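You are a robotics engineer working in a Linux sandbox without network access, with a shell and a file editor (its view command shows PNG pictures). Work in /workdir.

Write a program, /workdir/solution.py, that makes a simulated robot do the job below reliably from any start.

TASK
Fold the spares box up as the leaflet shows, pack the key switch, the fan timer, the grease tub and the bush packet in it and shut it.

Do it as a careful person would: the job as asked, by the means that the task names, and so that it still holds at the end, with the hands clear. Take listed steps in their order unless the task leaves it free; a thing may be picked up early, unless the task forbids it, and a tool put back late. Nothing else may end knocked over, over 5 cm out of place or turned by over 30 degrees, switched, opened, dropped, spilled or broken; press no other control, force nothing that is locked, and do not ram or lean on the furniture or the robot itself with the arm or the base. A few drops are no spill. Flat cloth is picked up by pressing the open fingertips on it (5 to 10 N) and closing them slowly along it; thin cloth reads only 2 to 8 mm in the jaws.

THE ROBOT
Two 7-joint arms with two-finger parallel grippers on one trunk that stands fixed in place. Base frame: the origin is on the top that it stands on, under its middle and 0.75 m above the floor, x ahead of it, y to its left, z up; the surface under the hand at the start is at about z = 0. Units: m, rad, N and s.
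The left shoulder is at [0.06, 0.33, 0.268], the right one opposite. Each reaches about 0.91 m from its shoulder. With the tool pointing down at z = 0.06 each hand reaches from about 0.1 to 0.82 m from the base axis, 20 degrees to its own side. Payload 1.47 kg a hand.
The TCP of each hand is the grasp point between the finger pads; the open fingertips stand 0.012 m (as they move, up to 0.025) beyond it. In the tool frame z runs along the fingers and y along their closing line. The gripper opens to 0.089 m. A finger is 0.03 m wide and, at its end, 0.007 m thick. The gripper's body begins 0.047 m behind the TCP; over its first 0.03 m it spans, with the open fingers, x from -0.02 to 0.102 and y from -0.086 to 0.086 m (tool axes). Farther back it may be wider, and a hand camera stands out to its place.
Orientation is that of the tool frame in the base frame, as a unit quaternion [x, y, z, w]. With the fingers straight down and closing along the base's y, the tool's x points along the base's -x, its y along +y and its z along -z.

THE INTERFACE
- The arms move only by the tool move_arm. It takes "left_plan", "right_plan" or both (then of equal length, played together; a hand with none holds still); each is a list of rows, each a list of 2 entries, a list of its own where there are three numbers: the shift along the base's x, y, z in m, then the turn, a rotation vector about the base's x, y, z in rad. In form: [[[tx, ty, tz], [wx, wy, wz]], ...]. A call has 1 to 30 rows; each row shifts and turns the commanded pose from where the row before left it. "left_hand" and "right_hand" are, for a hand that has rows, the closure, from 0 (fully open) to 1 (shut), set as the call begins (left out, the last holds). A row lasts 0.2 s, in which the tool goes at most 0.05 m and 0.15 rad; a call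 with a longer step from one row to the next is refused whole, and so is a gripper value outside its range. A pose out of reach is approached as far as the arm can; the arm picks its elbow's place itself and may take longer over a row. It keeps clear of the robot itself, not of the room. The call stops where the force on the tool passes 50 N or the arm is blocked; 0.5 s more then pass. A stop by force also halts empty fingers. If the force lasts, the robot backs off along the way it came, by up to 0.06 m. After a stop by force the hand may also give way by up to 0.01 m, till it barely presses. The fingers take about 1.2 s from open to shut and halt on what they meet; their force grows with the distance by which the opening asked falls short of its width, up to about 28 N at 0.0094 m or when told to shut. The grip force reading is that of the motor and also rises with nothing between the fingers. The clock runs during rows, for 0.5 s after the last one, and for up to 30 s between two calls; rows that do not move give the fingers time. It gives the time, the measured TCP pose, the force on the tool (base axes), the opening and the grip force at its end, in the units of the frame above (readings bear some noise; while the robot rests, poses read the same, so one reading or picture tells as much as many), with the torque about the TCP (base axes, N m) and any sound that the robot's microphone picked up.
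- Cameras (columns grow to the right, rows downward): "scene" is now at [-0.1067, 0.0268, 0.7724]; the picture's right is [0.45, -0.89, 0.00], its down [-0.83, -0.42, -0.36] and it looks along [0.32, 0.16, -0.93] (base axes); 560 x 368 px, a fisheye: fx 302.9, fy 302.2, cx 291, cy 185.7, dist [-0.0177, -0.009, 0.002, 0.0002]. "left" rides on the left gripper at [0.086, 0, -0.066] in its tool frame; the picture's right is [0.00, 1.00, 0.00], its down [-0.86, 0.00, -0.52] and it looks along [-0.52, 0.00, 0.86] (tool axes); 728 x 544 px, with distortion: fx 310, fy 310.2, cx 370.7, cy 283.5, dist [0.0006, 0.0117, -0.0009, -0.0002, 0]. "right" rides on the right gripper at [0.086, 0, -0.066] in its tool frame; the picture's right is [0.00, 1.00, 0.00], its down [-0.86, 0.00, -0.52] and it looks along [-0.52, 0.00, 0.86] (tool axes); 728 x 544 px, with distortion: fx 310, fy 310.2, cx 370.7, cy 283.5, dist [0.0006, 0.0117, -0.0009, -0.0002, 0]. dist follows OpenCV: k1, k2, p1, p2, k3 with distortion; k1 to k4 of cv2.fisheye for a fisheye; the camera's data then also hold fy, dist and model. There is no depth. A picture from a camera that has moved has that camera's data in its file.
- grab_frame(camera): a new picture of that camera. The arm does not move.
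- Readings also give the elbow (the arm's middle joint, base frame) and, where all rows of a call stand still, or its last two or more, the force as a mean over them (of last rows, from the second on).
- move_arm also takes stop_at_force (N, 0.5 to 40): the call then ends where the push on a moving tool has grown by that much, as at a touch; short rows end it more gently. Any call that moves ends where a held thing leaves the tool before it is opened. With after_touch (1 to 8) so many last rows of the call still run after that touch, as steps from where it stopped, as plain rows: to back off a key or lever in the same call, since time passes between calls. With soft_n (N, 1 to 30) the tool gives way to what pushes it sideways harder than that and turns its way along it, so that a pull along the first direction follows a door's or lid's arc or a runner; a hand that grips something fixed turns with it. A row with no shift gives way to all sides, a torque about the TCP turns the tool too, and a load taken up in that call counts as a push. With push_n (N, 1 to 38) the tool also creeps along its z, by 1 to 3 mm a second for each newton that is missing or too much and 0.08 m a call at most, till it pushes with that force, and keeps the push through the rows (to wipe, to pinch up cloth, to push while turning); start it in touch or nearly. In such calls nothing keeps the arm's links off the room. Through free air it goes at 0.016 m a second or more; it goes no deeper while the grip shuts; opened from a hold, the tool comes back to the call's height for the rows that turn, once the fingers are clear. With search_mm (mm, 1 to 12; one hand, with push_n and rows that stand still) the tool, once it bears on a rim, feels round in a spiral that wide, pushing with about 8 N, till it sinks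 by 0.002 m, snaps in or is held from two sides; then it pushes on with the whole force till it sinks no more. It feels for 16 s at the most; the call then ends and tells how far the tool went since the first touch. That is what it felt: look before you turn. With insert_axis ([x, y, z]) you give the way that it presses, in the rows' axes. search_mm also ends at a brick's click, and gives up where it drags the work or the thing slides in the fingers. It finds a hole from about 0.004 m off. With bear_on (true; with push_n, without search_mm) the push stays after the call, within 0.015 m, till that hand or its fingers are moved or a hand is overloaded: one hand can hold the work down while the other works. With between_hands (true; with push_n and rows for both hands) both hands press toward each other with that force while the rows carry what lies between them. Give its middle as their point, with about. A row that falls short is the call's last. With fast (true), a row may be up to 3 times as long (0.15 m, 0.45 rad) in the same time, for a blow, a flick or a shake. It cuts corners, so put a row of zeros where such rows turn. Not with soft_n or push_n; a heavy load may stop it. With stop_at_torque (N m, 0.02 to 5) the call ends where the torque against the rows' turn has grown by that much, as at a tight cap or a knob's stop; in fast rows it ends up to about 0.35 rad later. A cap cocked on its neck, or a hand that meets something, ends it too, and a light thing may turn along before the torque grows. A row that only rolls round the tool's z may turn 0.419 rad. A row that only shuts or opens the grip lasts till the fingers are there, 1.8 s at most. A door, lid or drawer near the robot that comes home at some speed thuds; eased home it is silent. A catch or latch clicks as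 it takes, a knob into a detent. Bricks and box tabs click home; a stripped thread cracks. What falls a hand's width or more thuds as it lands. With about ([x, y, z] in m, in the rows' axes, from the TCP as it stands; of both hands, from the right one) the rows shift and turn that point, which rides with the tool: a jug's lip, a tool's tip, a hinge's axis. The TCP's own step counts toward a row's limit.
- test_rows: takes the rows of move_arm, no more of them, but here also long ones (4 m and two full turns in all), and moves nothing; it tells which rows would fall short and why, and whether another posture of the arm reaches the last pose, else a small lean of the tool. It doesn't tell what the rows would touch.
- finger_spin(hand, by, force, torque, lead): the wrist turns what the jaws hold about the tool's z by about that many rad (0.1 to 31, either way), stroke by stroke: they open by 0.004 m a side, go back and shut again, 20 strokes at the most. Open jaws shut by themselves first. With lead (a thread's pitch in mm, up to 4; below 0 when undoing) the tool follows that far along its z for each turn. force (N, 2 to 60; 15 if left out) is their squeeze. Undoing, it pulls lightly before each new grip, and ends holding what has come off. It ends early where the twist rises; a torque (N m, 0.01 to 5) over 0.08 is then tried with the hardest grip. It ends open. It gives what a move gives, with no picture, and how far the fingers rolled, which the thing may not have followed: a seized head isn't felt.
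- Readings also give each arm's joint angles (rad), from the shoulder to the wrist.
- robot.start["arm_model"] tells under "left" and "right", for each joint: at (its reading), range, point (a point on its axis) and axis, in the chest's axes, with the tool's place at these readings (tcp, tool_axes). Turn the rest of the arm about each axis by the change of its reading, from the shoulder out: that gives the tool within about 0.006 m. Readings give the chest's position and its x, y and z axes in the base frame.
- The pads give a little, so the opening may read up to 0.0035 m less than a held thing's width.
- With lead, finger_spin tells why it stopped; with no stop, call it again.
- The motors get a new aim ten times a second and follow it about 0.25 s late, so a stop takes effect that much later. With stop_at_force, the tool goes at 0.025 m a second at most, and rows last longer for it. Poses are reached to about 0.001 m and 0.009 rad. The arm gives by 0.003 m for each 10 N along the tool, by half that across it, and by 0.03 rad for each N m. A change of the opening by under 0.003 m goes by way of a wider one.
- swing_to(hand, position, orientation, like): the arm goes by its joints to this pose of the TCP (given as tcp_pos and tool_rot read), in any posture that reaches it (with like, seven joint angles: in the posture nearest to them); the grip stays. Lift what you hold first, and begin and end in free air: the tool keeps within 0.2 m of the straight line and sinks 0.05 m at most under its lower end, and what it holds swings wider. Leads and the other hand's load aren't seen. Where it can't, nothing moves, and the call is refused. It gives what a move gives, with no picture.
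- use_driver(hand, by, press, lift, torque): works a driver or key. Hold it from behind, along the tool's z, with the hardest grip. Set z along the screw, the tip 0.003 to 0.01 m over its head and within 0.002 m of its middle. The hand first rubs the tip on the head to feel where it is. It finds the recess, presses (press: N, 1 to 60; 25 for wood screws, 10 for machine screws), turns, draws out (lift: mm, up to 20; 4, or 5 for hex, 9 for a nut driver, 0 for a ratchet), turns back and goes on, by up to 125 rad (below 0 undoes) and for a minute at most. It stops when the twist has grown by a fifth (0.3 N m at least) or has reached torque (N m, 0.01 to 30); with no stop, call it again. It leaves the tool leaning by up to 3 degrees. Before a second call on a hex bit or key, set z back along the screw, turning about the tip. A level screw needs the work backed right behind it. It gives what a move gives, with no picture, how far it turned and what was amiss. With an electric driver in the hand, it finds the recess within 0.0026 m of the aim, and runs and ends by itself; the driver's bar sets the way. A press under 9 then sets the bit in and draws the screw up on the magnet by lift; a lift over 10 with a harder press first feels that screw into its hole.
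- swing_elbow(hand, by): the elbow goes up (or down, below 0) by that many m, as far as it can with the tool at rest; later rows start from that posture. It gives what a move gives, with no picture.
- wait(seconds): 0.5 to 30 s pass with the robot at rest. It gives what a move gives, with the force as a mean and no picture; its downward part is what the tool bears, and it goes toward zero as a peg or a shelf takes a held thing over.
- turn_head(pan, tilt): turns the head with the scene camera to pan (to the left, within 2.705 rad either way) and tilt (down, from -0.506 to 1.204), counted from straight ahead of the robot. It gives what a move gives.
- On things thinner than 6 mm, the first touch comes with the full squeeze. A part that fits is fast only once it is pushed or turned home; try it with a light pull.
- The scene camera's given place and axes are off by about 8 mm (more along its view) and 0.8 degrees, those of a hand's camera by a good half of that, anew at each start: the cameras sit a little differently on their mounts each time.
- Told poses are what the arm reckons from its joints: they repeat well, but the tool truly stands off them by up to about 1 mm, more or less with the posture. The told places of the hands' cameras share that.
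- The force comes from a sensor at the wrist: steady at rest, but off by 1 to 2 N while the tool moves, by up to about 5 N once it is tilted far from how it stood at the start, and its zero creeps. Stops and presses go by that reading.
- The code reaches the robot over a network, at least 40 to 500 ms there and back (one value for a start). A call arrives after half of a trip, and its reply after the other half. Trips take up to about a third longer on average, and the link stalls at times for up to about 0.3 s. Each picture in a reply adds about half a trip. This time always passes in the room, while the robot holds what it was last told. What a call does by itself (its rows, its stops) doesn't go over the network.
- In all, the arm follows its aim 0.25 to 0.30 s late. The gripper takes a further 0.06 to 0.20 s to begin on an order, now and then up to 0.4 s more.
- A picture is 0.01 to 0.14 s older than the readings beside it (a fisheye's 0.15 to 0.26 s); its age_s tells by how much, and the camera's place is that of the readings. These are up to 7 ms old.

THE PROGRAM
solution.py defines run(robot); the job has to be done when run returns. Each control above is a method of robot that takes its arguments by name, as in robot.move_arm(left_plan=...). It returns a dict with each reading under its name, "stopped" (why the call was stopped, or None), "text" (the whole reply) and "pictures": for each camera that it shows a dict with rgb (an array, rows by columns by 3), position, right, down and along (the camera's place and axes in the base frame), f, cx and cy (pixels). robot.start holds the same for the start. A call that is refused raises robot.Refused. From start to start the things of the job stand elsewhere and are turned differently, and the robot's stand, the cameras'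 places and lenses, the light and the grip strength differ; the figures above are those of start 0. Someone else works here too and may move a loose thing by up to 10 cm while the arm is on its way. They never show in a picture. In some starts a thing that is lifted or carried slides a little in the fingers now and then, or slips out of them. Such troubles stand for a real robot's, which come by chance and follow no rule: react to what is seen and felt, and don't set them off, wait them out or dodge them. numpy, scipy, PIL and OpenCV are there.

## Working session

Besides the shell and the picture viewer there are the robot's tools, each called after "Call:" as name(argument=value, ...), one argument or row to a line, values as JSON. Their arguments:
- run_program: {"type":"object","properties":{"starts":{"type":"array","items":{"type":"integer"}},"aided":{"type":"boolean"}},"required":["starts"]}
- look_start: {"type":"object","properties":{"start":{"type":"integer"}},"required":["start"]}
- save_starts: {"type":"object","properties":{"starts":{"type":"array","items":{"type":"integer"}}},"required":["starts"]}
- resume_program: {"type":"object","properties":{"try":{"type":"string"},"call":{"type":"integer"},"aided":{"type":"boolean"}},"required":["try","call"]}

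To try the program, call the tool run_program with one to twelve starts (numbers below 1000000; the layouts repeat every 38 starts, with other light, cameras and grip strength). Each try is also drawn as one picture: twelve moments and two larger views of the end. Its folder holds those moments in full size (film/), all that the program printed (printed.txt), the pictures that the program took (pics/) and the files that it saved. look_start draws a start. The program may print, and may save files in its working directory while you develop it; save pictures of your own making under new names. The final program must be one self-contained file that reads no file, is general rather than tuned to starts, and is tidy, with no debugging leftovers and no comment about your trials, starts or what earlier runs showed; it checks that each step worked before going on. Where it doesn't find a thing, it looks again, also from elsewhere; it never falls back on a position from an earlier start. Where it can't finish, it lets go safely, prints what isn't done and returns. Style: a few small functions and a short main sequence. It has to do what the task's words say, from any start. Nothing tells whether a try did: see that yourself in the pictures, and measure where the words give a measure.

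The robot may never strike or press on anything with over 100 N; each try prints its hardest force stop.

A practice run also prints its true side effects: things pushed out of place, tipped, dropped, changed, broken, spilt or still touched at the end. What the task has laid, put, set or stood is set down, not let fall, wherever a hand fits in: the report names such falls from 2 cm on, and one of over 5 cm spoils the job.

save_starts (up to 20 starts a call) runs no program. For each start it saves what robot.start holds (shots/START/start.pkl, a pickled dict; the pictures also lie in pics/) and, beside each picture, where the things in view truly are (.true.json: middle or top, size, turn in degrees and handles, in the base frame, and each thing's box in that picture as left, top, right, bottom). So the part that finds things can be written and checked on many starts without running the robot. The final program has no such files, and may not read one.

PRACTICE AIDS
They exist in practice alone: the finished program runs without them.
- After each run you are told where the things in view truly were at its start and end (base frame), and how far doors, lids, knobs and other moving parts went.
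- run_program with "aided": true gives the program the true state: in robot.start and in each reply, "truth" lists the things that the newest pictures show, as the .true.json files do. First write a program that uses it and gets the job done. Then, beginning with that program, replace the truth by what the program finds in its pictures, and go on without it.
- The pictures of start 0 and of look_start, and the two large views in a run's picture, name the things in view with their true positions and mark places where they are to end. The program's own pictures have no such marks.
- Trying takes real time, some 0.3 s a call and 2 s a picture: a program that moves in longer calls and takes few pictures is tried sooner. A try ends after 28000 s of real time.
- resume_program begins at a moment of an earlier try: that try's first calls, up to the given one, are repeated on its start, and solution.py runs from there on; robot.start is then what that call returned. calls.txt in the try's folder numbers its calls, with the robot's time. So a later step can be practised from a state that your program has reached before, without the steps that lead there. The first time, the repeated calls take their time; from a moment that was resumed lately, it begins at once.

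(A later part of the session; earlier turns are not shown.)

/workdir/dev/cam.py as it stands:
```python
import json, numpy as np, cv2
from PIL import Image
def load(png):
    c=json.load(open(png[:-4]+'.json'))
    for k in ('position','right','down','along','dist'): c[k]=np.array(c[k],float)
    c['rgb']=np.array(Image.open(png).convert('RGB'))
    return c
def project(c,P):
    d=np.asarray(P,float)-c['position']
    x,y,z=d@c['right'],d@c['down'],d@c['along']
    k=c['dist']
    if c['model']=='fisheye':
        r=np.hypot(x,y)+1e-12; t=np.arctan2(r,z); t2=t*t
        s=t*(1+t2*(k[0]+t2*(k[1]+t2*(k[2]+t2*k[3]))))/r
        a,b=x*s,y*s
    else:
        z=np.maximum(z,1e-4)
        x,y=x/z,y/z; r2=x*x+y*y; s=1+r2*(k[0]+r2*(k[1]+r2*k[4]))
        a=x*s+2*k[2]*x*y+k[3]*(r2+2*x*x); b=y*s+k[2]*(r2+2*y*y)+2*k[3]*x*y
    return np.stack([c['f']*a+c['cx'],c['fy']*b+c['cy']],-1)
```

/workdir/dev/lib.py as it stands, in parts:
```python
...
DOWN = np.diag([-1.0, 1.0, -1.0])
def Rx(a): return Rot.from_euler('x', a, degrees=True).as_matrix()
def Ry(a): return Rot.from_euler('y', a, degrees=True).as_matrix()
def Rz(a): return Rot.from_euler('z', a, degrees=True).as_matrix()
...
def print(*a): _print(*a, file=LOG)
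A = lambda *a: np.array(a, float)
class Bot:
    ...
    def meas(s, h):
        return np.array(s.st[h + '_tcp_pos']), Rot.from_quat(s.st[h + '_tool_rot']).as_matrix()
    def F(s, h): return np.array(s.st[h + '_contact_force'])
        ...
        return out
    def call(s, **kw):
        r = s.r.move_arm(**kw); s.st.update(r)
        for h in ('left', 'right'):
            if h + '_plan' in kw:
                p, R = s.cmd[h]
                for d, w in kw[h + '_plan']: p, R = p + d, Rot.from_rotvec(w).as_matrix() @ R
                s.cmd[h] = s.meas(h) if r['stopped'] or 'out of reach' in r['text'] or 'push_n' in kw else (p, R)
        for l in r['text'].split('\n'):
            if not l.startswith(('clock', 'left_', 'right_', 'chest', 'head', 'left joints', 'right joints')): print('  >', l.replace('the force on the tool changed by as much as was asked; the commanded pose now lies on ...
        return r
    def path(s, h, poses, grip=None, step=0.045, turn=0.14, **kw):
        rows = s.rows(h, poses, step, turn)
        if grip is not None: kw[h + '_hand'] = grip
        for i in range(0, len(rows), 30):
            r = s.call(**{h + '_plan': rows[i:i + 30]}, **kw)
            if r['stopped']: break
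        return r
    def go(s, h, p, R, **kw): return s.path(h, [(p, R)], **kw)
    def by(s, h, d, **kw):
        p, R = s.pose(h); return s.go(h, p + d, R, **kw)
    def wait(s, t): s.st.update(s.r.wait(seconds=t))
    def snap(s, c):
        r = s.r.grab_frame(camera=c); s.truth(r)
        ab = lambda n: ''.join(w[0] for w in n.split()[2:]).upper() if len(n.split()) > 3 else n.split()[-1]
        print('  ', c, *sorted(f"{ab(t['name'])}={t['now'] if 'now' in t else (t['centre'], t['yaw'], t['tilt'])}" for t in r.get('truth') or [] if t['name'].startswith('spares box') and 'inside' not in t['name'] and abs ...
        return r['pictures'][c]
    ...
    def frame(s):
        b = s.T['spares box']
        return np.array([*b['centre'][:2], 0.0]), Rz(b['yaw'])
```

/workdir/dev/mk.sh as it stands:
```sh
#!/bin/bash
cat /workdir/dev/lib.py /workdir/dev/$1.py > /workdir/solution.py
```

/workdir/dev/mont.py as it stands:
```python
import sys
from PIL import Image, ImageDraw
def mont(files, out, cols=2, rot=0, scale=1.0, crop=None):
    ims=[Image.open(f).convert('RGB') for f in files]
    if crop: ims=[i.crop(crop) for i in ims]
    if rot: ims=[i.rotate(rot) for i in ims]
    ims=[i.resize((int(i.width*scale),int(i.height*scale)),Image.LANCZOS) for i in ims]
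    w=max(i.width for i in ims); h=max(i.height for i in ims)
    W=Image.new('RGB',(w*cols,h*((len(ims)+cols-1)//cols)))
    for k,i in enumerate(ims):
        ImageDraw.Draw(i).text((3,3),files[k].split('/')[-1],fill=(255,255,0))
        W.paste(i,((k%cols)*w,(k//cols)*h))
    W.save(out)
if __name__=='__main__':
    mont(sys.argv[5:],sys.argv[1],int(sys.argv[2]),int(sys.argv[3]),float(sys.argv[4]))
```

```bash
cd /workdir; cat runs/007_start30/calls.txt | head -14; cat > dev/e2.py <<'EOF'

def run(robot):
    b = Bot(robot)
    c, B = A(0.2835, -0.214, 0), Rz(164)
    W = lambda u, v, z: c + B @ A(u, v, z) / 1000
    b.call(left_plan=[[[0, 0, 0], [0, 0, 0]]] * 4, push_n=18, bear_on=True); b.show('hold')
    lean = 5
    R = B @ Ry(-lean) @ np.array([[0, 1, 0], [1, 0, 0], [0, 0, -1.0]])
    edge = A(0, -0.0444, 0.0122)
    def at(r, z, v=40): return W(-(86.5 + r), v, z) - R @ edge, R
    def rz():
        q = B.T @ (b.meas('right')[0] + R @ edge - c) * 1000
        return -q[0] - 86.5, q[2]
    def show(tag): print(tag, np.round(rz(), 1), 'F', np.round(B.T @ b.F('right'), 1), 'w', b.st['right_width'], 'FL', np.round(B.T @ b.F('left'), 1))
    b.go('right', *at(54, 10))
    b.go('right', *at(54, -4), stop_at_force=2, step=0.003); show('table')
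    z0 = rz()[1]
    b.go('right', *at(54, z0 + 0.2))
    b.go('right', *at(40, z0 + 0.2), stop_at_force=2, step=0.002); show('edge')
    r0 = rz()[0]
    for k in (1, 2, 3):
        b.go('right', *at(r0 - k, z0 + 0.2)); show('preload')
    for z in (1, 2, 3, 4, 6, 8, 11):
        b.go('right', *at(np.sqrt((r0 - 3)**2 - z * z), z0 + 0.2 + z), step=0.001); show(z)
    b.snap('right')
    def arc(t):
        s = np.interp(t, [15, 70], [0, 11]); a = np.radians(t); l = np.radians(lean)
        rr = r0 - np.interp(t, [15, 30], [3, 1])
        if t <= 75: return at(rr * np.cos(a) - s * np.sin(l), z0 + 0.5 + rr * np.sin(a) - s * np.cos(l))
        return at(34 * np.cos(a) + 1.5 * np.sin(a), 1.5 + 34 * np.sin(a) - 1.5 * np.cos(a))
    t0 = 15
    for t in (30, 50, 70):
        if b.T['left side']['now'] < 3: return
        b.path('right', [arc(x) for x in np.arange(t0 + 2.5, t + 1, 2.5)]); b.wait(1); show(t); b.snap('right'); t0 = t
    for t in (90, 110, 130):
        b.path('right', [arc(x) for x in np.arange(80, t + 1, 10)]); b.wait(1); show(t); b.snap('right')
        b.path('right', [arc(x) for x in np.arange(t, 79, -10)] + [at(50, 20)]); show('rel'); b.snap('right')
    b.wait(15); b.snap('right')
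EOF
dev/mk.sh e2
```

```text
1 6.7 s move_arm
2 8.6 s move_arm
3 10.4 s move_arm
4 14.8 s move_arm
5 16.7 s move_arm
6 18.2 s move_arm
7 19.9 s move_arm
8 22.1 s move_arm
9 23.0 s move_arm
10 25.1 s move_arm
11 26.0 s move_arm
12 27.5 s move_arm
13 29.1 s wait
14 29.3 s grab_frame
```

Call:
resume_program(
  try="007_start30",
  call=7,
  aided=true,
)

```text
start 30: the program ran to its end; ended at 39 s after 16 calls; force stops 0; side effects: spares box is still touched; picture: runs/008_start30/film.png
truly, at the start (base frame, m): spares box middle [0.284, -0.212, 0.002], turned 164.0 degrees; key switch middle [0.261, 0.158, 0.022], turned -91.0 degrees; spares box inside top [0.283, -0.214, 0.003], turned 164.0 degrees; fan timer middle [0.351, 0.172, 0.024], turned -91.0 degrees; grease tub middle [0.355, 0.077, 0.022], turned -91.0 degrees; bush packet middle [0.264, 0.061, 0.019], turned -1.0 degrees; spares tray middle [0.31, 0.122, 0.007], turned -91.0 degrees; spares box front wall middle [0.31, -0.122, 0.002], turned to -0.0 degrees (shut 90.0, open 0.0); spares box left front ear middle [0.415, -0.15, 0.002], turned to -0.0 degrees (shut 90.0, open 0.0); spares box wall top middle [0.317, -0.097, 0.002], turned to -0.0 degrees (shut 90.0, open 0.0); spares box left side middle [0.388, -0.243, 0.002], turned to 0.0 degrees (shut 90.0, open 0.0); fan vane middle [0.442, -0.19, 0.655], turned 0.0 degrees; box leaflet middle [0.574, -0.271, 0.133], turned -101.0 degrees; fan vane middle [0.442, -0.12, 0.655], turned 0.0 degrees; spares box inner wall middle [0.324, -0.072, 0.002], turned to 0.0 degrees (shut 90.0, open 0.0); fan vane middle [0.442, -0.26, 0.655], turned 0.0 degrees
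truly, at the end (base frame, m): spares box middle [0.283, -0.219, 0.002], turned 164.0 degrees; key switch middle [0.261, 0.158, 0.022], turned -91.0 degrees; spares box inside top [0.283, -0.221, 0.003], turned 164.0 degrees; fan timer middle [0.351, 0.172, 0.024], turned -91.0 degrees; grease tub middle [0.355, 0.077, 0.022], turned -91.0 degrees; bush packet middle [0.264, 0.061, 0.019], turned -1.0 degrees; spares box left side middle [0.388, -0.25, 0.002], turned to -0.0 degrees (shut 90.0, open 0.0); spares box front wall middle [0.31, -0.128, 0.002], turned to 0.0 degrees (shut 90.0, open 0.0); spares box left back ear middle [0.361, -0.339, 0.002], turned to 0.0 degrees (shut 90.0, open 0.0); spares box right front ear middle [0.206, -0.095, 0.002], turned to 0.0 degrees (shut 90.0, open 0.0); spares box wall top middle [0.317, -0.104, 0.002], turned to -0.0 degrees (shut 90.0, open 0.0); spares box right side middle [0.178, -0.188, 0.002], turned to 0.0 degrees (shut 90.0, open 0.0); spares box inner wall middle [0.324, -0.079, 0.002], turned to -0.0 degrees (shut 90.0, open 0.0); spares box back wall middle [0.257, -0.309, 0.002], turned to 0.0 degrees (shut 90.0, open 0.0); spares box left front ear middle [0.415, -0.157, 0.002], turned to 0.0 degrees (shut 90.0, open 0.0); spares box left lid wing middle [0.326, -0.425, 0.002], turned to -0.0 degrees (shut 90.0, open 0.0)
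truly, parts that move: spares box front wall turns from 90 (shut) to 0 (open) degrees: -0 at the start, -0 to -0 on the way, 0 at the end; spares box left front ear turns from 90 (shut) to 0 (open) degrees: -0 at the start, -0 to -0 on the way, 0 at the end; spares box wall top turns from 90 (shut) to 0 (open) degrees: -0 at the start, -0 to -0 on the way, -0 at the end; spares box left side turns from 90 (shut) to 0 (open) degrees: 0 at the start, 0 to 9.9 on the way, -0 at the end; spares box inner wall turns from 90 (shut) to 0 (open) degrees: 0 at the start, 0 to 0 on the way, -0 at the end; spares box left back ear turns from 90 (shut) to 0 (open) degrees: 0 at the start, 0 to 0 on the way, 0 at the end; spares box back wall turns from 90 (shut) to 0 (open) degrees: -0 at the start, -0 to -0 on the way, 0 at the end; spares box left lid wing turns from 90 (shut) to 0 (open) degrees: 0 at the start, 0 to 0 on the way, -0 at the end
```

```bash
cd /workdir; for r in $(ls runs | tail -1); do echo $r; cat runs/$r/log.txt; done
```

```text
008_start30
hold t 21.4 l [ 0.2573 -0.1528  0.0251] F[ 0.   5.6 15.4] w0.0 r [ 0.3677 -0.2775  0.0383] F[0.1 0.1 0.4] w0.0888
  > stopped in row 5 (right hand): touch
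table [53.3  0.2] F [0.3 0.3 1.4] w 0.0888 FL [ 2.3 -6.4 17.4]
  > stopped in row 6 (right hand): touch
edge [46.3  1.2] F [-0.7  0.3  0.1] w 0.0888 FL [ 2.1 -5.8 17.2]
preload [46.5  0.3] F [-2.   1.   1.3] w 0.0888 FL [ 1.8 -5.6 17.1]
preload [46.3  0.2] F [-4.3  2.4  0.5] w 0.0888 FL [ 2.2 -5.4 17.4]
preload [46.2  0.2] F [-6.2  2.5 -0.1] w 0.0888 FL [ 1.9 -5.7 17.3]
1 [45.8  1.1] F [-6.7  2.8 -0.4] w 0.0888 FL [ 1.8 -5.5 17.3]
2 [45.7  2.1] F [-6.8  2.8 -0.6] w 0.0888 FL [ 1.9 -5.6 17.1]
3 [45.8  2.9] F [-5.7  2.5 -1. ] w 0.0888 FL [ 1.8 -5.3 17.2]
4 [45.5  3.7] F [-5.9  2.3 -1. ] w 0.0888 FL [ 1.9 -5.5 17.2]
6 [45.2  6.1] F [-5.5  2.4 -1.7] w 0.0888 FL [ 2.3 -5.2 16.9]
8 [44.8  8. ] F [-5.6  2.5 -2.1] w 0.0888 FL [ 2.  -4.7 16.9]
11 [41.7 11. ] F [-0.3  0.  -0.1] w 0.0888 FL [ 2.  -4.7 16.9]
   right box=([0.283, -0.219, 0.002], 164.0, 0)
```

```bash
cd /workdir; cat > dev/e3.py <<'EOF'

def run(robot):
    b = Bot(robot)
    c, B = b.frame()
    W = lambda u, v, z: c + B @ A(u, v, z) / 1000
    R = B @ np.array([[-1, 0, 0], [0, 1, 0], [0, 0, -1.0]])
    RL = B @ Rx(25) @ np.array([[1, 0, 0], [0, -1, 0], [0, 0, -1.0]])
    edge = A(-0.0154, 0, 0.024)
    def at(r, z, v=0): return W(-(86.5 + r), v, z) - R @ edge, R
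    b.path('right', [([0.38, -0.25, 0.2], Rz(-a) @ DOWN) for a in (90, 170)] + [at(54, 10)], grip=1)
    b.path('left', [([0.3, 0.05, 0.2], RL), (W(35, -12, 35), RL)], grip=1)
    b.by('left', [0, 0, -0.03], stop_at_force=3, step=0.004)
    try:
        b.call(left_plan=[[[0, 0, 0], [0, 0, 0]]] * 4, push_n=28, bear_on=True, insert_axis=[0, 0, -1]); b.show('hold')
    except robot.Refused as e:
        print('refused', e)
        b.call(left_plan=[[[0, 0, 0], [0, 0, 0]]] * 4, push_n=28, bear_on=True); b.show('hold')
    def rz():
        q = B.T @ (b.meas('right')[0] + R @ edge - c) * 1000
        return -q[0] - 86.5, q[2]
    def show(tag): print(tag, np.round(rz(), 1), 'F', np.round(B.T @ b.F('right'), 1), 'FL', np.round(B.T @ b.F('left'), 1))
    b.go('right', *at(54, -4), stop_at_force=2, step=0.003); show('table')
    z0 = rz()[1]
    b.go('right', *at(54, z0 + 0.2))
    b.go('right', *at(40, z0 + 0.2), stop_at_force=2, step=0.002); show('edge')
    r0 = rz()[0]
    pre = 5
    b.go('right', *at(r0 - pre, z0 + 0.2), step=0.001); show('preload')
    def arc1(t):
        a = np.radians(t); return at((r0 - pre) * np.cos(a), z0 + 0.2 + (r0 - pre) * np.sin(a))
    t0 = 0
    for t in (5, 10, 15, 20, 30, 45):
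        b.path('right', [arc1(x) for x in np.arange(t0 + 2.5, t + 1, 2.5)]); show(t); t0 = t
    b.snap('right')
    b.go('right', *at(50, 35)); b.snap('right')
    b.go('right', *at(50, 3))
    if b.T['left side']['now'] < 3: return
    def arc(t):
        a = np.radians(t)
        if t <= 90: return at(r0 * np.cos(a) + 1.5 * np.sin(a), 1.5 + r0 * np.sin(a) - 10)
        return at(35 * np.cos(a) + 1.5 * np.sin(a), 1.5 + 35 * np.sin(a) - 1.5 * np.cos(a))
    b.path('right', [arc(x) for x in np.arange(20, 61, 5)]); b.wait(1); show(60)
    for t in (90, 110, 130, 150):
        b.path('right', [arc(x) for x in np.arange(60, t + 1, 10)]); b.wait(1); show(t); b.snap('right')
        b.path('right', [arc(x) for x in np.arange(t, 79, -10)] + [at(40, 25)]); show('rel'); b.snap('right')
    b.wait(10); b.snap('right')
EOF
dev/mk.sh e3
```

```text
(no output)
```

Call:
run_program(
  starts=[2],
  aided=true,
)

```text
start 2: the program ran to its end; ended at 30 s after 18 calls; force stops 0; side effects: spares box is still touched; picture: runs/009_start2/film.png
truly, at the start (base frame, m): spares box middle [0.274, -0.196, 0.002], turned 178.0 degrees; key switch middle [0.286, 0.229, 0.022], turned -137.0 degrees; spares box inside top [0.274, -0.197, 0.003], turned 178.0 degrees; fan timer middle [0.358, 0.173, 0.024], turned -137.0 degrees; grease tub middle [0.291, 0.105, 0.022], turned -137.0 degrees; bush packet middle [0.218, 0.159, 0.019], turned -47.0 degrees; spares tray middle [0.294, 0.168, 0.007], turned -137.0 degrees; fan vane middle [0.442, -0.05, 0.655], turned 0.0 degrees; spares box inner wall middle [0.28, -0.05, 0.002], turned to 0.0 degrees (shut 90.0, open 0.0); spares box wall top middle [0.279, -0.075, 0.002], turned to -0.0 degrees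 (shut 90.0, open 0.0); fan vane middle [0.442, -0.12, 0.655], turned 0.0 degrees; spares box front wall middle [0.278, -0.101, 0.002], turned to -0.0 degrees (shut 90.0, open 0.0); fan vane middle [0.442, 0.02, 0.655], turned 0.0 degrees; spares box left front ear middle [0.387, -0.104, 0.002], turned to -0.0 degrees (shut 90.0, open 0.0); rim cap middle [0.442, 0.09, 0.645], turned -90.0 degrees; fan vane middle [0.442, -0.19, 0.655], turned 0.0 degrees
truly, at the end (base frame, m): spares box middle [0.275, -0.199, 0.002], turned 177.0 degrees; key switch middle [0.286, 0.229, 0.022], turned -137.0 degrees; spares box inside top [0.275, -0.201, 0.003], turned 177.0 degrees; fan timer middle [0.358, 0.173, 0.024], turned -137.0 degrees; grease tub middle [0.291, 0.105, 0.022], turned -137.0 degrees; bush packet middle [0.218, 0.159, 0.019], turned -47.0 degrees; spares box left side middle [0.384, -0.204, 0.002], turned to 0.0 degrees (shut 90.0, open 0.0); spares box right side middle [0.166, -0.194, 0.002], turned to 0.1 degrees (shut 90.0, open 0.0); spares box front wall middle [0.279, -0.105, 0.002], turned to 0.0 degrees (shut 90.0, open 0.0); spares box left front ear middle [0.388, -0.107, 0.002], turned to 0.0 degrees (shut 90.0, open 0.0); spares box left back ear middle [0.38, -0.298, 0.002], turned to 0.0 degrees (shut 90.0, open 0.0); spares box back wall middle [0.271, -0.293, 0.002], turned to 0.1 degrees (shut 90.0, open 0.0); spares box right front ear middle [0.17, -0.098, 0.002], turned to 0.0 degrees (shut 90.0, open 0.0); spares box wall top middle [0.28, -0.079, 0.002], turned to -0.0 degrees (shut 90.0, open 0.0); spares box right back ear middle [0.162, -0.288, 0.002], turned to 0.1 degrees (shut 90.0, open 0.0); spares box inner wall middle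 [0.281, -0.054, 0.002], turned to -0.0 degrees (shut 90.0, open 0.0)
truly, parts that move: spares box inner wall turns from 90 (shut) to 0 (open) degrees: 0 at the start, 0 to 0 on the way, -0 at the end; spares box wall top turns from 90 (shut) to 0 (open) degrees: -0 at the start, -0 to -0 on the way, -0 at the end; spares box front wall turns from 90 (shut) to 0 (open) degrees: -0 at the start, -0 to -0 on the way, 0 at the end; spares box left front ear turns from 90 (shut) to 0 (open) degrees: -0 at the start, -0 to -0 on the way, 0 at the end; spares box left side turns from 90 (shut) to 0 (open) degrees: 0 at the start, 0 to 13.6 on the way, 0 at the end; spares box left back ear turns from 90 (shut) to 0 (open) degrees: 0 at the start, 0 to 0 on the way, 0 at the end; spares box back wall turns from 90 (shut) to 0 (open) degrees: -0 at the start, -0 to 0.1 on the way, 0.1 at the end; spares box left lid wing turns from 90 (shut) to 0 (open) degrees: 0 at the start, 0 to 0 on the way, 0 at the end
```

```bash
cd /workdir; for r in $(ls runs | tail -1); do echo $r; cat runs/$r/log.txt; done
```

```text
009_start2
  > stopped in row 4 (left hand): touch
hold t 13.6 l [ 0.2415 -0.1849  0.025 ] F[-3.8  9.7 27.3] w0.0 r [ 0.4305 -0.2018  0.0346] F[-0.3  0.   0. ] w0.0
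  > stopped in row 5 (right hand): touch
table [54.7  0.8] F [ 0.  -0.1  0.3] FL [  4.4 -10.   27.7]
  > stopped in row 6 (right hand): touch
edge [46.1  1.2] F [-0.5  0.1  0.5] FL [ 3.9 -9.6 27.6]
preload [45.5  2.9] F [-7.1 -0.6  0. ] FL [ 3.9 -9.2 27.3]
5 [45.4  5.8] F [-7.1 -0.4 -1.3] FL [ 3.8 -9.1 27.2]
10 [44.8  8.9] F [-7.1 -0.4 -1.9] FL [ 3.8 -8.7 27. ]
15 [44.  12.7] F [-7.7  0.8 -2.2] FL [ 3.9 -8.6 27. ]
20 [39.  15.3] F [ 0.2 -0.3  0.3] FL [ 4.  -8.5 26.9]
30 [36.2 20.8] F [0. 0. 0.] FL [ 3.9 -8.3 26.7]
45 [29.2 30. ] F [-0.1 -0.1 -0.1] FL [ 3.6 -7.9 26.5]
   right box=([0.275, -0.199, 0.002], 177.0, 0)
   right box=([0.275, -0.199, 0.002], 177.0, 0)
```

```bash
cd /workdir; cat runs/009_start2/calls.txt | head -5; python3 - <<'EOF'
s=open('dev/lib.py').read()
s=s.replace("""    def call(s, **kw):
""","""    keep = None
    def call(s, **kw):
        if s.keep and s.keep + '_plan' not in kw:
            n = len(kw.get('left_plan') or kw.get('right_plan'))
            kw[s.keep + '_plan'] = [[[0, 0, 0], [0, 0, 0]]] * n
""")
open('dev/lib.py','w').write(s)
s=open('dev/e3.py').read()
a=s.index("    b.path('right', [([0.38"); e=s.index("    def rz")
s=s[:a]+"    b.by('left', [0, 0, -0.009], step=0.003); b.show('hold'); b.keep = 'left'\n"+s[e:]
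s=s.replace("c, B = b.frame()","c, B = A(0.2742, -0.1962, 0), Rz(178)")
s=s.replace("b.go('right', *at(r0 - pre, z0 + 0.2), step=0.001); show('preload')","b.go('right', *at(r0 + 1, z0 - 1.5)); show('down'); b.go('right', *at(r0 - pre, z0 - 2.5), step=0.001); show('preload')")
s=s.replace("pre = 5","pre = 7").replace("z0 + 0.2 + (r0 - pre)","z0 - 1.5 + (r0 - pre)")
open('dev/e3.py','w').write(s)
EOF
dev/mk.sh e3
```

```text
1 5.9 s move_arm
2 10.6 s move_arm
3 12.1 s move_arm
4 13.6 s move_arm
5 15.3 s move_arm
```

Call:
resume_program(
  try="009_start2",
  call=3,
  aided=true,
)

```text
start 2: the program ran to its end; ended at 32 s after 16 calls; force stops 0; side effects: spares box is still touched; picture: runs/010_start2/film.png
truly, at the start (base frame, m): spares box middle [0.274, -0.196, 0.002], turned 178.0 degrees; key switch middle [0.286, 0.229, 0.022], turned -137.0 degrees; spares box inside top [0.274, -0.197, 0.003], turned 178.0 degrees; fan timer middle [0.358, 0.173, 0.024], turned -137.0 degrees; grease tub middle [0.291, 0.105, 0.022], turned -137.0 degrees; bush packet middle [0.218, 0.159, 0.019], turned -47.0 degrees; spares tray middle [0.294, 0.168, 0.007], turned -137.0 degrees; fan vane middle [0.442, -0.05, 0.655], turned 0.0 degrees; spares box inner wall middle [0.28, -0.05, 0.002], turned to 0.0 degrees (shut 90.0, open 0.0); spares box wall top middle [0.279, -0.075, 0.002], turned to -0.0 degrees (shut 90.0, open 0.0); fan vane middle [0.442, -0.12, 0.655], turned 0.0 degrees; spares box front wall middle [0.278, -0.101, 0.002], turned to -0.0 degrees (shut 90.0, open 0.0); fan vane middle [0.442, 0.02, 0.655], turned 0.0 degrees; spares box left front ear middle [0.387, -0.104, 0.002], turned to -0.0 degrees (shut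 90.0, open 0.0); rim cap middle [0.442, 0.09, 0.645], turned -90.0 degrees; fan vane middle [0.442, -0.19, 0.655], turned 0.0 degrees
truly, at the end (base frame, m): spares box middle [0.268, -0.198, 0.002], turned 178.0 degrees; key switch middle [0.286, 0.229, 0.022], turned -137.0 degrees; spares box inside top [0.267, -0.2, 0.003], turned 178.0 degrees; fan timer middle [0.358, 0.173, 0.024], turned -137.0 degrees; grease tub middle [0.291, 0.105, 0.022], turned -137.0 degrees; bush packet middle [0.218, 0.159, 0.019], turned -47.0 degrees; spares box left side middle [0.377, -0.203, 0.002], turned to 0.4 degrees (shut 90.0, open 0.0); spares box right side middle [0.158, -0.194, 0.002], turned to 0.8 degrees (shut 90.0, open 0.0); spares box front wall middle [0.271, -0.104, 0.002], turned to 0.0 degrees (shut 90.0, open 0.0); spares box left front ear middle [0.38, -0.106, 0.002], turned to 0.0 degrees (shut 90.0, open 0.0); spares box left back ear middle [0.373, -0.296, 0.002], turned to 0.0 degrees (shut 90.0, open 0.0); spares box back wall middle [0.264, -0.292, 0.002], turned to 0.0 degrees (shut 90.0, open 0.0); spares box wall top middle [0.272, -0.078, 0.002], turned to -0.0 degrees (shut 90.0, open 0.0); spares box right front ear middle [0.163, -0.097, 0.002], turned to 0.0 degrees (shut 90.0, open 0.0); spares box right back ear middle [0.155, -0.287, 0.002], turned to 0.0 degrees (shut 90.0, open 0.0); spares box inner wall middle [0.273, -0.053, 0.002], turned to -0.0 degrees (shut 90.0, open 0.0)
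truly, parts that move: spares box inner wall turns from 90 (shut) to 0 (open) degrees: 0 at the start, 0 to 0 on the way, -0 at the end; spares box wall top turns from 90 (shut) to 0 (open) degrees: -0 at the start, -0 to -0 on the way, -0 at the end; spares box front wall turns from 90 (shut) to 0 (open) degrees: -0 at the start, -0 to -0 on the way, 0 at the end; spares box left front ear turns from 90 (shut) to 0 (open) degrees: -0 at the start, -0 to -0 on the way, 0 at the end; spares box left side turns from 90 (shut) to 0 (open) degrees: 0 at the start, 0 to 5.6 on the way, 0.4 at the end; spares box left back ear turns from 90 (shut) to 0 (open) degrees: 0 at the start, 0 to 0 on the way, 0 at the end; spares box back wall turns from 90 (shut) to 0 (open) degrees: -0 at the start, -0 to 0.2 on the way, 0 at the end; spares box left lid wing turns from 90 (shut) to 0 (open) degrees: 0 at the start, 0 to 0 on the way, 0 at the end
```

```bash
cd /workdir; for r in $(ls runs | tail -1); do echo $r; cat runs/$r/log.txt; done
```

```text
010_start2
hold t 13.6 l [ 0.241  -0.1841  0.0255] F[-2.4  5.4 14.8] w0.0 r [ 0.4305 -0.2018  0.0346] F[-0.3  0.   0. ] w0.0
  > stopped in row 5 (right hand): touch
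table [54.2  0.9] F [-0.1 -0.1  0.7] FL [ 0.5 -1.2  3.1]
  > stopped in row 7 (left hand): touch
edge [44.1  1.1] F [0.  0.  0.1] FL [0.1 0.2 0.6]
down [45.5  0.8] F [ 2.2 -1.1  5.2] FL [-0.7 -0.7  1.8]
preload [40.6  0.7] F [-3.2  0.5  2.3] FL [ 0.8 -0.3  2.9]
5 [38.1  2.1] F [-2.7  0.1  0.1] FL [ 1.6 -0.2  3.1]
10 [37.7  5.3] F [-3.1  0.2 -1.2] FL [ 1.9 -0.4  3.6]
15 [37.3  8.2] F [-3.3  0.1 -1.2] FL [ 2.2 -0.7  4. ]
20 [35.1 11.5] F [-0.2 -0.  -0.1] FL [1.3 0.1 2.8]
30 [32.1 17.6] F [0.  0.  0.2] FL [ 1.5 -0.   3. ]
45 [26.2 25.8] F [-0.2 -0.   0.1] FL [1.4 0.  3. ]
   right RS=0.8 box=([0.267, -0.198, 0.002], 178.0, 0)
   right RS=0.8 box=([0.267, -0.198, 0.002], 178.0, 0)
```

```bash
cd /workdir; cat > dev/e3.py <<'EOF'

def run(robot):
    b = Bot(robot)
    c, B = A(0.275, -0.199, 0), Rz(177.3)
    W = lambda u, v, z: c + B @ A(u, v, z) / 1000
    R = B @ np.array([[-1, 0, 0], [0, 1, 0], [0, 0, -1.0]])
    edge = A(-0.0154, 0, 0.024)
    def at(r, z, v=0): return W(-(86.5 + r), v, z) - R @ edge, R
    def rz():
        p, Rm = b.meas('right')
        q = B.T @ (p + Rm @ edge - c) * 1000
        return -q[0] - 86.5, q[2]
    def show(tag): print(tag, np.round(rz(), 1), 'F', np.round(B.T @ b.F('right'), 1), 'FL', np.round(B.T @ b.F('left'), 1))
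    b.go('right', *at(54, -4), stop_at_force=2, step=0.003); show('table')
    z0 = rz()[1]
    for pre in (7, 10, 13):
        b.go('right', *at(54, z0 + 0.2))
        b.go('right', *at(30, z0 + 0.2), stop_at_force=2, step=0.002); show('edge')
        r0 = rz()[0]
        b.go('right', *at(r0 + 1, z0 - 1.5)); show('down'); b.go('right', *at(r0 - pre, z0 - 2.5), step=0.001); show('preload')
        def arc1(t):
            a = np.radians(t); return at(r0 - 45 + (45 - pre) * np.cos(a), z0 - 1 + (45 - pre) * np.sin(a))
        t0 = 0
        for t in (5, 10, 15, 20, 25, 30, 40, 50):
            b.path('right', [arc1(x) for x in np.arange(t0 + 2.5, t + 1, 2.5)]); show(t); t0 = t
            if np.linalg.norm(b.F('right')) < 1: break
        b.snap('right')
        b.go('right', *at(54, rz()[1])); b.snap('right')
        if b.T['left side']['now'] > 8: break
    else: return
    b.go('right', *at(54, 3))
    def arc(t):
        a = np.radians(t)
        if t <= 90: return at(r0 - 45 + 45 * np.cos(a) + 1.5 * np.sin(a), max(1.5, 1.5 + 45 * np.sin(a) - 10))
        return at(r0 - 45 + 35 * np.cos(a) + 1.5 * np.sin(a), 1.5 + 35 * np.sin(a) - 1.5 * np.cos(a))
    b.path('right', [arc(x) for x in np.arange(15, 61, 5)]); b.wait(1); show(60)
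    for t in (90, 110, 130, 150):
        b.path('right', [arc(x) for x in np.arange(60, t + 1, 10)]); b.wait(1); show(t); b.snap('right')
        b.path('right', [arc(x) for x in np.arange(t, 79, -10)] + [at(40, 25)]); show('rel'); b.snap('right')
    b.wait(10); b.snap('right')
EOF
dev/mk.sh e3
```

```text
(no output)
```

Call:
resume_program(
  try="009_start2",
  call=4,
  aided=true,
)

```text
start 2: the program ran to its end; ended at 72 s after 41 calls; force stops 0; side effects: spares box is still touched; picture: runs/011_start2/film.png
truly, at the start (base frame, m): spares box middle [0.274, -0.196, 0.002], turned 178.0 degrees; key switch middle [0.286, 0.229, 0.022], turned -137.0 degrees; spares box inside top [0.274, -0.197, 0.003], turned 178.0 degrees; fan timer middle [0.358, 0.173, 0.024], turned -137.0 degrees; grease tub middle [0.291, 0.105, 0.022], turned -137.0 degrees; bush packet middle [0.218, 0.159, 0.019], turned -47.0 degrees; spares tray middle [0.294, 0.168, 0.007], turned -137.0 degrees; fan vane middle [0.442, -0.05, 0.655], turned 0.0 degrees; spares box inner wall middle [0.28, -0.05, 0.002], turned to 0.0 degrees (shut 90.0, open 0.0); spares box wall top middle [0.279, -0.075, 0.002], turned to -0.0 degrees (shut 90.0, open 0.0); fan vane middle [0.442, -0.12, 0.655], turned 0.0 degrees; spares box front wall middle [0.278, -0.101, 0.002], turned to -0.0 degrees (shut 90.0, open 0.0); fan vane middle [0.442, 0.02, 0.655], turned 0.0 degrees; spares box left front ear middle [0.387, -0.104, 0.002], turned to -0.0 degrees (shut 90.0, open 0.0); rim cap middle [0.442, 0.09, 0.645], turned -90.0 degrees; fan vane middle [0.442, -0.19, 0.655], turned 0.0 degrees
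truly, at the end (base frame, m): spares box middle [0.275, -0.2, 0.002], turned 178.0 degrees; key switch middle [0.286, 0.229, 0.022], turned -137.0 degrees; fan timer middle [0.358, 0.173, 0.024], turned -137.0 degrees; grease tub middle [0.291, 0.105, 0.022], turned -137.0 degrees; bush packet middle [0.218, 0.159, 0.019], turned -47.0 degrees; spares box left side middle [0.365, -0.204, 0.024], turned to 79.5 degrees (shut 90.0, open 0.0); spares box right side middle [0.166, -0.196, 0.002], turned to 0.1 degrees (shut 90.0, open 0.0); spares box front wall middle [0.279, -0.106, 0.002], turned to 0.0 degrees (shut 90.0, open 0.0); spares box left back ear middle [0.362, -0.298, 0.023], turned to -2.3 degrees (shut 90.0, open 0.0); spares box left front ear middle [0.371, -0.108, 0.023], turned to -2.3 degrees (shut 90.0, open 0.0); spares box back wall middle [0.271, -0.294, 0.002], turned to 0.1 degrees (shut 90.0, open 0.0); spares box right front ear middle [0.17, -0.099, 0.002], turned to 0.0 degrees (shut 90.0, open 0.0); spares box wall top middle [0.28, -0.08, 0.002], turned to -0.0 degrees (shut 90.0, open 0.0); spares box right back ear middle [0.162, -0.289, 0.002], turned to 0.1 degrees (shut 90.0, open 0.0); spares box inner wall middle [0.281, -0.055, 0.002], turned to -0.0 degrees (shut 90.0, open 0.0); box leaflet middle [0.583, -0.294, 0.133], turned -92.0 degrees
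truly, parts that move: spares box inner wall turns from 90 (shut) to 0 (open) degrees: 0 at the start, 0 to 0 on the way, -0 at the end; spares box wall top turns from 90 (shut) to 0 (open) degrees: -0 at the start, -0 to -0 on the way, -0 at the end; spares box front wall turns from 90 (shut) to 0 (open) degrees: -0 at the start, -0 to -0 on the way, 0 at the end; spares box left front ear turns from 90 (shut) to 0 (open) degrees: -0 at the start, -15.7 to -0 on the way, -2.3 at the end; spares box left side turns from 90 (shut) to 0 (open) degrees: 0 at the start, 0 to 141.8 on the way, 79.5 at the end; spares box left back ear turns from 90 (shut) to 0 (open) degrees: 0 at the start, -15.7 to 0 on the way, -2.3 at the end; spares box back wall turns from 90 (shut) to 0 (open) degrees: -0 at the start, -0 to 0.1 on the way, 0.1 at the end; spares box left lid wing turns from 90 (shut) to 0 (open) degrees: 0 at the start, 0 to 0 on the way, 0 at the end
```

```bash
cd /workdir; for r in $(ls runs | tail -1); do echo $r; cat runs/$r/log.txt; done
```

```text
011_start2
  > stopped in row 6 (right hand): touch
table [53.9  0.9] F [-0.1 -0.   0.6] FL [ 4.5 -9.9 27.7]
  > stopped in row 8 (right hand): touch
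edge [44.7  1.2] F [-0.5 -0.   0.4] FL [ 4.  -9.4 27.3]
down [45.   0.8] F [ 1.8 -0.1  4.7] FL [ 4.1 -9.3 27.3]
preload [44.9  0.8] F [-9.8 -0.4  0.2] FL [ 4.  -8.8 27.2]
5 [44.3  5.4] F [-10.3   0.1  -1.1] FL [ 4.  -8.6 26.9]
10 [43.7  8.5] F [-11.1   1.7  -1.4] FL [ 4.  -8.5 26.9]
15 [43.4 11.1] F [-11.1   1.9  -1.7] FL [ 4.3 -8.2 26.9]
20 [42.1 15.1] F [-11.4   1.4  -1. ] FL [ 4.2 -8.2 26.8]
25 [40.9 18.5] F [-11.1   0.6  -0.4] FL [ 4.2 -7.9 26.7]
30 [39.3 22. ] F [-10.7   0.7   0.7] FL [ 4.3 -7.8 26.7]
40 [35.6 27.9] F [-10.4   1.    2.2] FL [ 4.3 -7.7 26.7]
50 [31.3 33.2] F [-9.9  2.7  4.1] FL [ 4.4 -7.5 26.4]
   right LS=45.9 box=([0.274, -0.199, 0.002], 178.0, 0)
   right LS=18.7 box=([0.274, -0.199, 0.002], 178.0, 0)
60 [26.1 31.4] F [-5.4 -0.3  1.2] FL [ 4.7 -8.  28.1]
90 [ 2.2 37.1] F [-3.   0.6  1.5] FL [ 4.6 -7.7 28. ]
   right LS=88.5 box=([0.275, -0.2, 0.002], 178.0, 0)
rel [39.4 23.6] F [-0.3  0.2  0.1] FL [ 4.4 -7.5 27.7]
   right LS=46.7 box=([0.275, -0.2, 0.002], 178.0, 0)
110 [-10.7  35.1] F [-3.5  0.1  0.7] FL [ 4.3 -7.2 27.7]
   right LS=109.0 box=([0.275, -0.2, 0.002], 178.0, 0)
rel [39.4 23.8] F [-0.1 -0.2  0.1] FL [ 4.1 -6.8 27.5]
   right LS=58.7 box=([0.275, -0.2, 0.002], 178.0, 0)
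130 [-20.4  30.5] F [-3.   0.5  1.6] FL [ 3.7 -6.1 27. ]
   right LS=127.5 box=([0.275, -0.2, 0.002], 178.0, 0)
rel [39.6 24.2] F [ 0.  -0.2  0.1] FL [ 3.6 -5.9 26.8]
   right LS=69.9 box=([0.275, -0.2, 0.002], 178.0, 0)
150 [-26.5  24.1] F [-4.9  3.3  8.3] FL [ 3.8 -5.7 26.7]
   right LBE=-15.7 LFE=-15.7 LS=141.8 box=([0.275, -0.2, 0.001], 178.0, 0)
rel [39.6 24.1] F [ 0.1 -0.1  0.1] FL [ 3.7 -5.6 26.9]
   right LBE=-2.3 LFE=-2.4 LS=79.5 box=([0.275, -0.2, 0.002], 178.0, 0)
   right LBE=-2.3 LFE=-2.3 LS=79.5 box=([0.275, -0.2, 0.002], 178.0, 0)
```

```bash
cd /workdir
python3 - <<'EOF'
import sys; sys.path.insert(0,'dev')
from cam import *
xs=np.arange(0.75,-0.2,-0.004); ys=np.arange(0.85,-0.8,-0.004)
Y,X=np.meshgrid(ys,xs); P=np.stack([X,Y,0*X],-1)
ims=[]
for s in (0,1,5,6,9,12,13,15,16,18,22,25,27,29,30,37):
    c=load(f'shots/{s}/pics/000_scene.png'); m=project(c,P).astype(np.float32)
    o=cv2.remap(c['rgb'],m[...,0],m[...,1],cv2.INTER_LINEAR)
    for x in np.arange(0,0.7,0.1):
        for y in np.arange(-0.7,0.8,0.1):
            cv2.circle(o,(int((0.85-y)/0.004),int((0.75-x)/0.004)),2 if abs(y)<.01 or abs(x)<.01 else 1,(255,0,0),-1)
    cv2.putText(o,str(s),(3,18),0,0.6,(255,255,0),2); ims.append(o)
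Image.fromarray(np.vstack([np.hstack(ims[i:i+4]) for i in range(0,16,4)])).save('/tmp/a.png')
EOF
```

```text
(no output)
```

View /tmp/a.png

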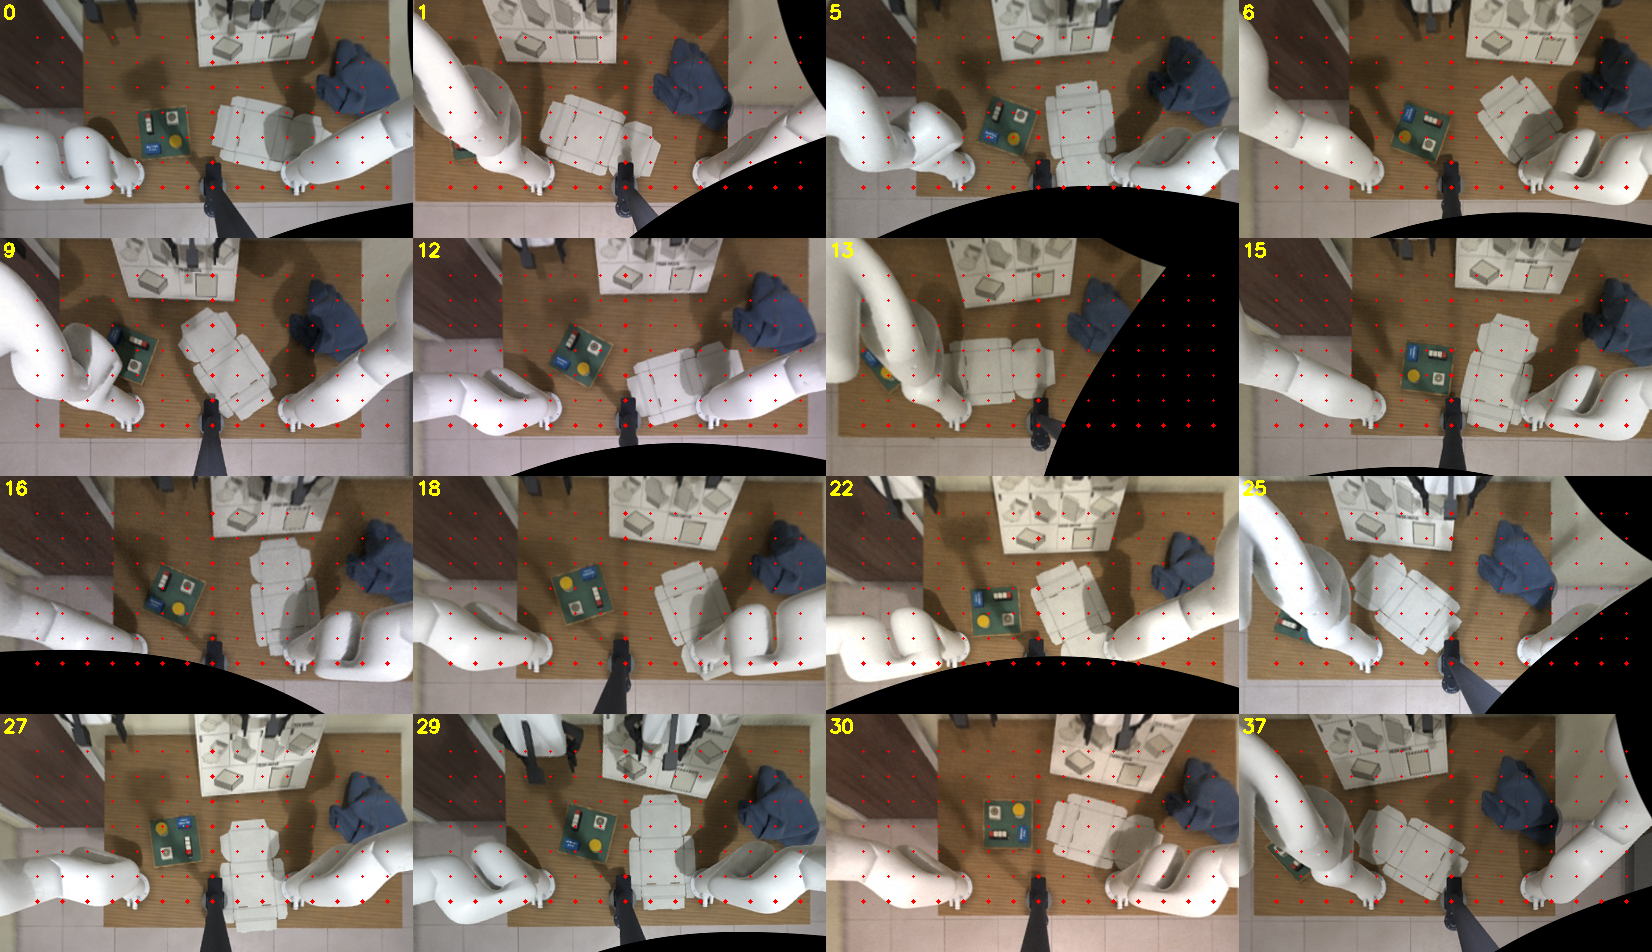

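```bash
cd /workdir; cat > dev/e4.py <<'EOF'
import re
def run(robot):
    b = Bot(robot)
    def T(yaw, tilt=0, az=0):
        "camera toward azimuth yaw; hand leaning toward azimuth az"
        return Rz(az) @ Ry(tilt) @ Rz(-az) @ Rz(yaw - 180) @ DOWN
    def turn(h, p, yaw0, yaw1):
        n = max(1, int(abs(yaw1 - yaw0) / 60 + 1))
        return [(p, T(y)) for y in np.linspace(yaw0, yaw1, n + 1)[1:]]
    first = [0]
    def probe(tag, h, pre, p0, p1, R):
        rows = b.rows(h, pre + [(p0, R)], step=1, turn=1.5); k = len(rows); n = 30 - k
        d = (A(*p1) - A(*p0)) / n
        r = robot.test_rows(**{h + '_plan': rows + [[list(d), [0, 0, 0]]] * n})
        t = r['text']
        if first[0] < 2: print(t[:900], list(r.keys())); first[0] += 1
        m = re.search(r'rows? (\d+)', t)
        why = re.search(r'\(row \d+: ([^;]*)', t)
        if m and ('short' in t or 'out of reach' in t):
            i = int(m.group(1)); print(tag, 'pre' if i <= k else '', 'ok to', np.round(A(*p0) + d * (i - k - 1), 3)[:2], why and why.group(1)[:50])
        else: print(tag, 'all ok')
    b.go('left', [0.3, 0.35, 0.25], T(180), grip=1)
    b.go('right', [0.36, -0.25, 0.15], T(180), grip=1)
    z = 0.03
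    for yaw in (180, 90, 0, -90):
        for tilt in (0, 25):
            probe(f'R own base yaw{yaw} tilt{tilt}', 'right', turn('right', [0.36, -0.25, 0.1], 180, yaw), [0.32, -0.25, z], [0.1, -0.318, z], T(yaw, tilt, 17))
        probe(f'R pole yaw{yaw}', 'right', turn('right', [0.36, -0.1, 0.1], 180, yaw), [0.25, 0, z], [0.03, 0, z], T(yaw))
        probe(f'R gap yaw{yaw}', 'right', turn('right', [0.36, -0.1, 0.1], 180, yaw), [0.25, -0.13, z], [0.0, -0.13, z], T(yaw))
    b.go('right', [0.3, -0.55, 0.25], T(180))
    for yaw in (180, 90, 0, -90):
        probe(f'L other base yaw{yaw}', 'left', turn('left', [0.3, 0.0, 0.15], 180, yaw), [0.2, -0.1, z], [0.12, -0.3, z], T(yaw))
        probe(f'L gap yaw{yaw}', 'left', turn('left', [0.3, 0.0, 0.15], 180, yaw), [0.25, -0.15, z], [0.0, -0.15, z], T(yaw))
    b.path('right', turn('right', [0.35, -0.25, 0.15], 180, 0) + [([0.3, -0.15, z], T(0))])
    print(b.st['right_joint angles'])
    for yaw, tilt in ((0, 0), (180, 0), (90, 0), (0, 15), (0, 25), (90, 25), (0, 35), (90, 35), (-90, 35)):
        probe(f'L to R(0.3,-0.15) yaw{yaw} tilt{tilt}', 'left', turn('left', [0.3, 0.15, 0.15], 180, yaw), [0.3, 0.05, z], [0.3, -0.14, z], T(yaw, tilt, 90))
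    for yaw, tilt in ((180, 0), (90, 0), (180, 25), (90, 25)):
        probe(f'L to R from near yaw{yaw} tilt{tilt}', 'left', turn('left', [0.25, 0.15, 0.15], 180, yaw) + [([0.16, -0.0, z], T(yaw, tilt, 135))], [0.14, -0.13, z], [0.29, -0.15, z], T(yaw, tilt, 135))
EOF
dev/mk.sh e4
```

```text
(no output)
```

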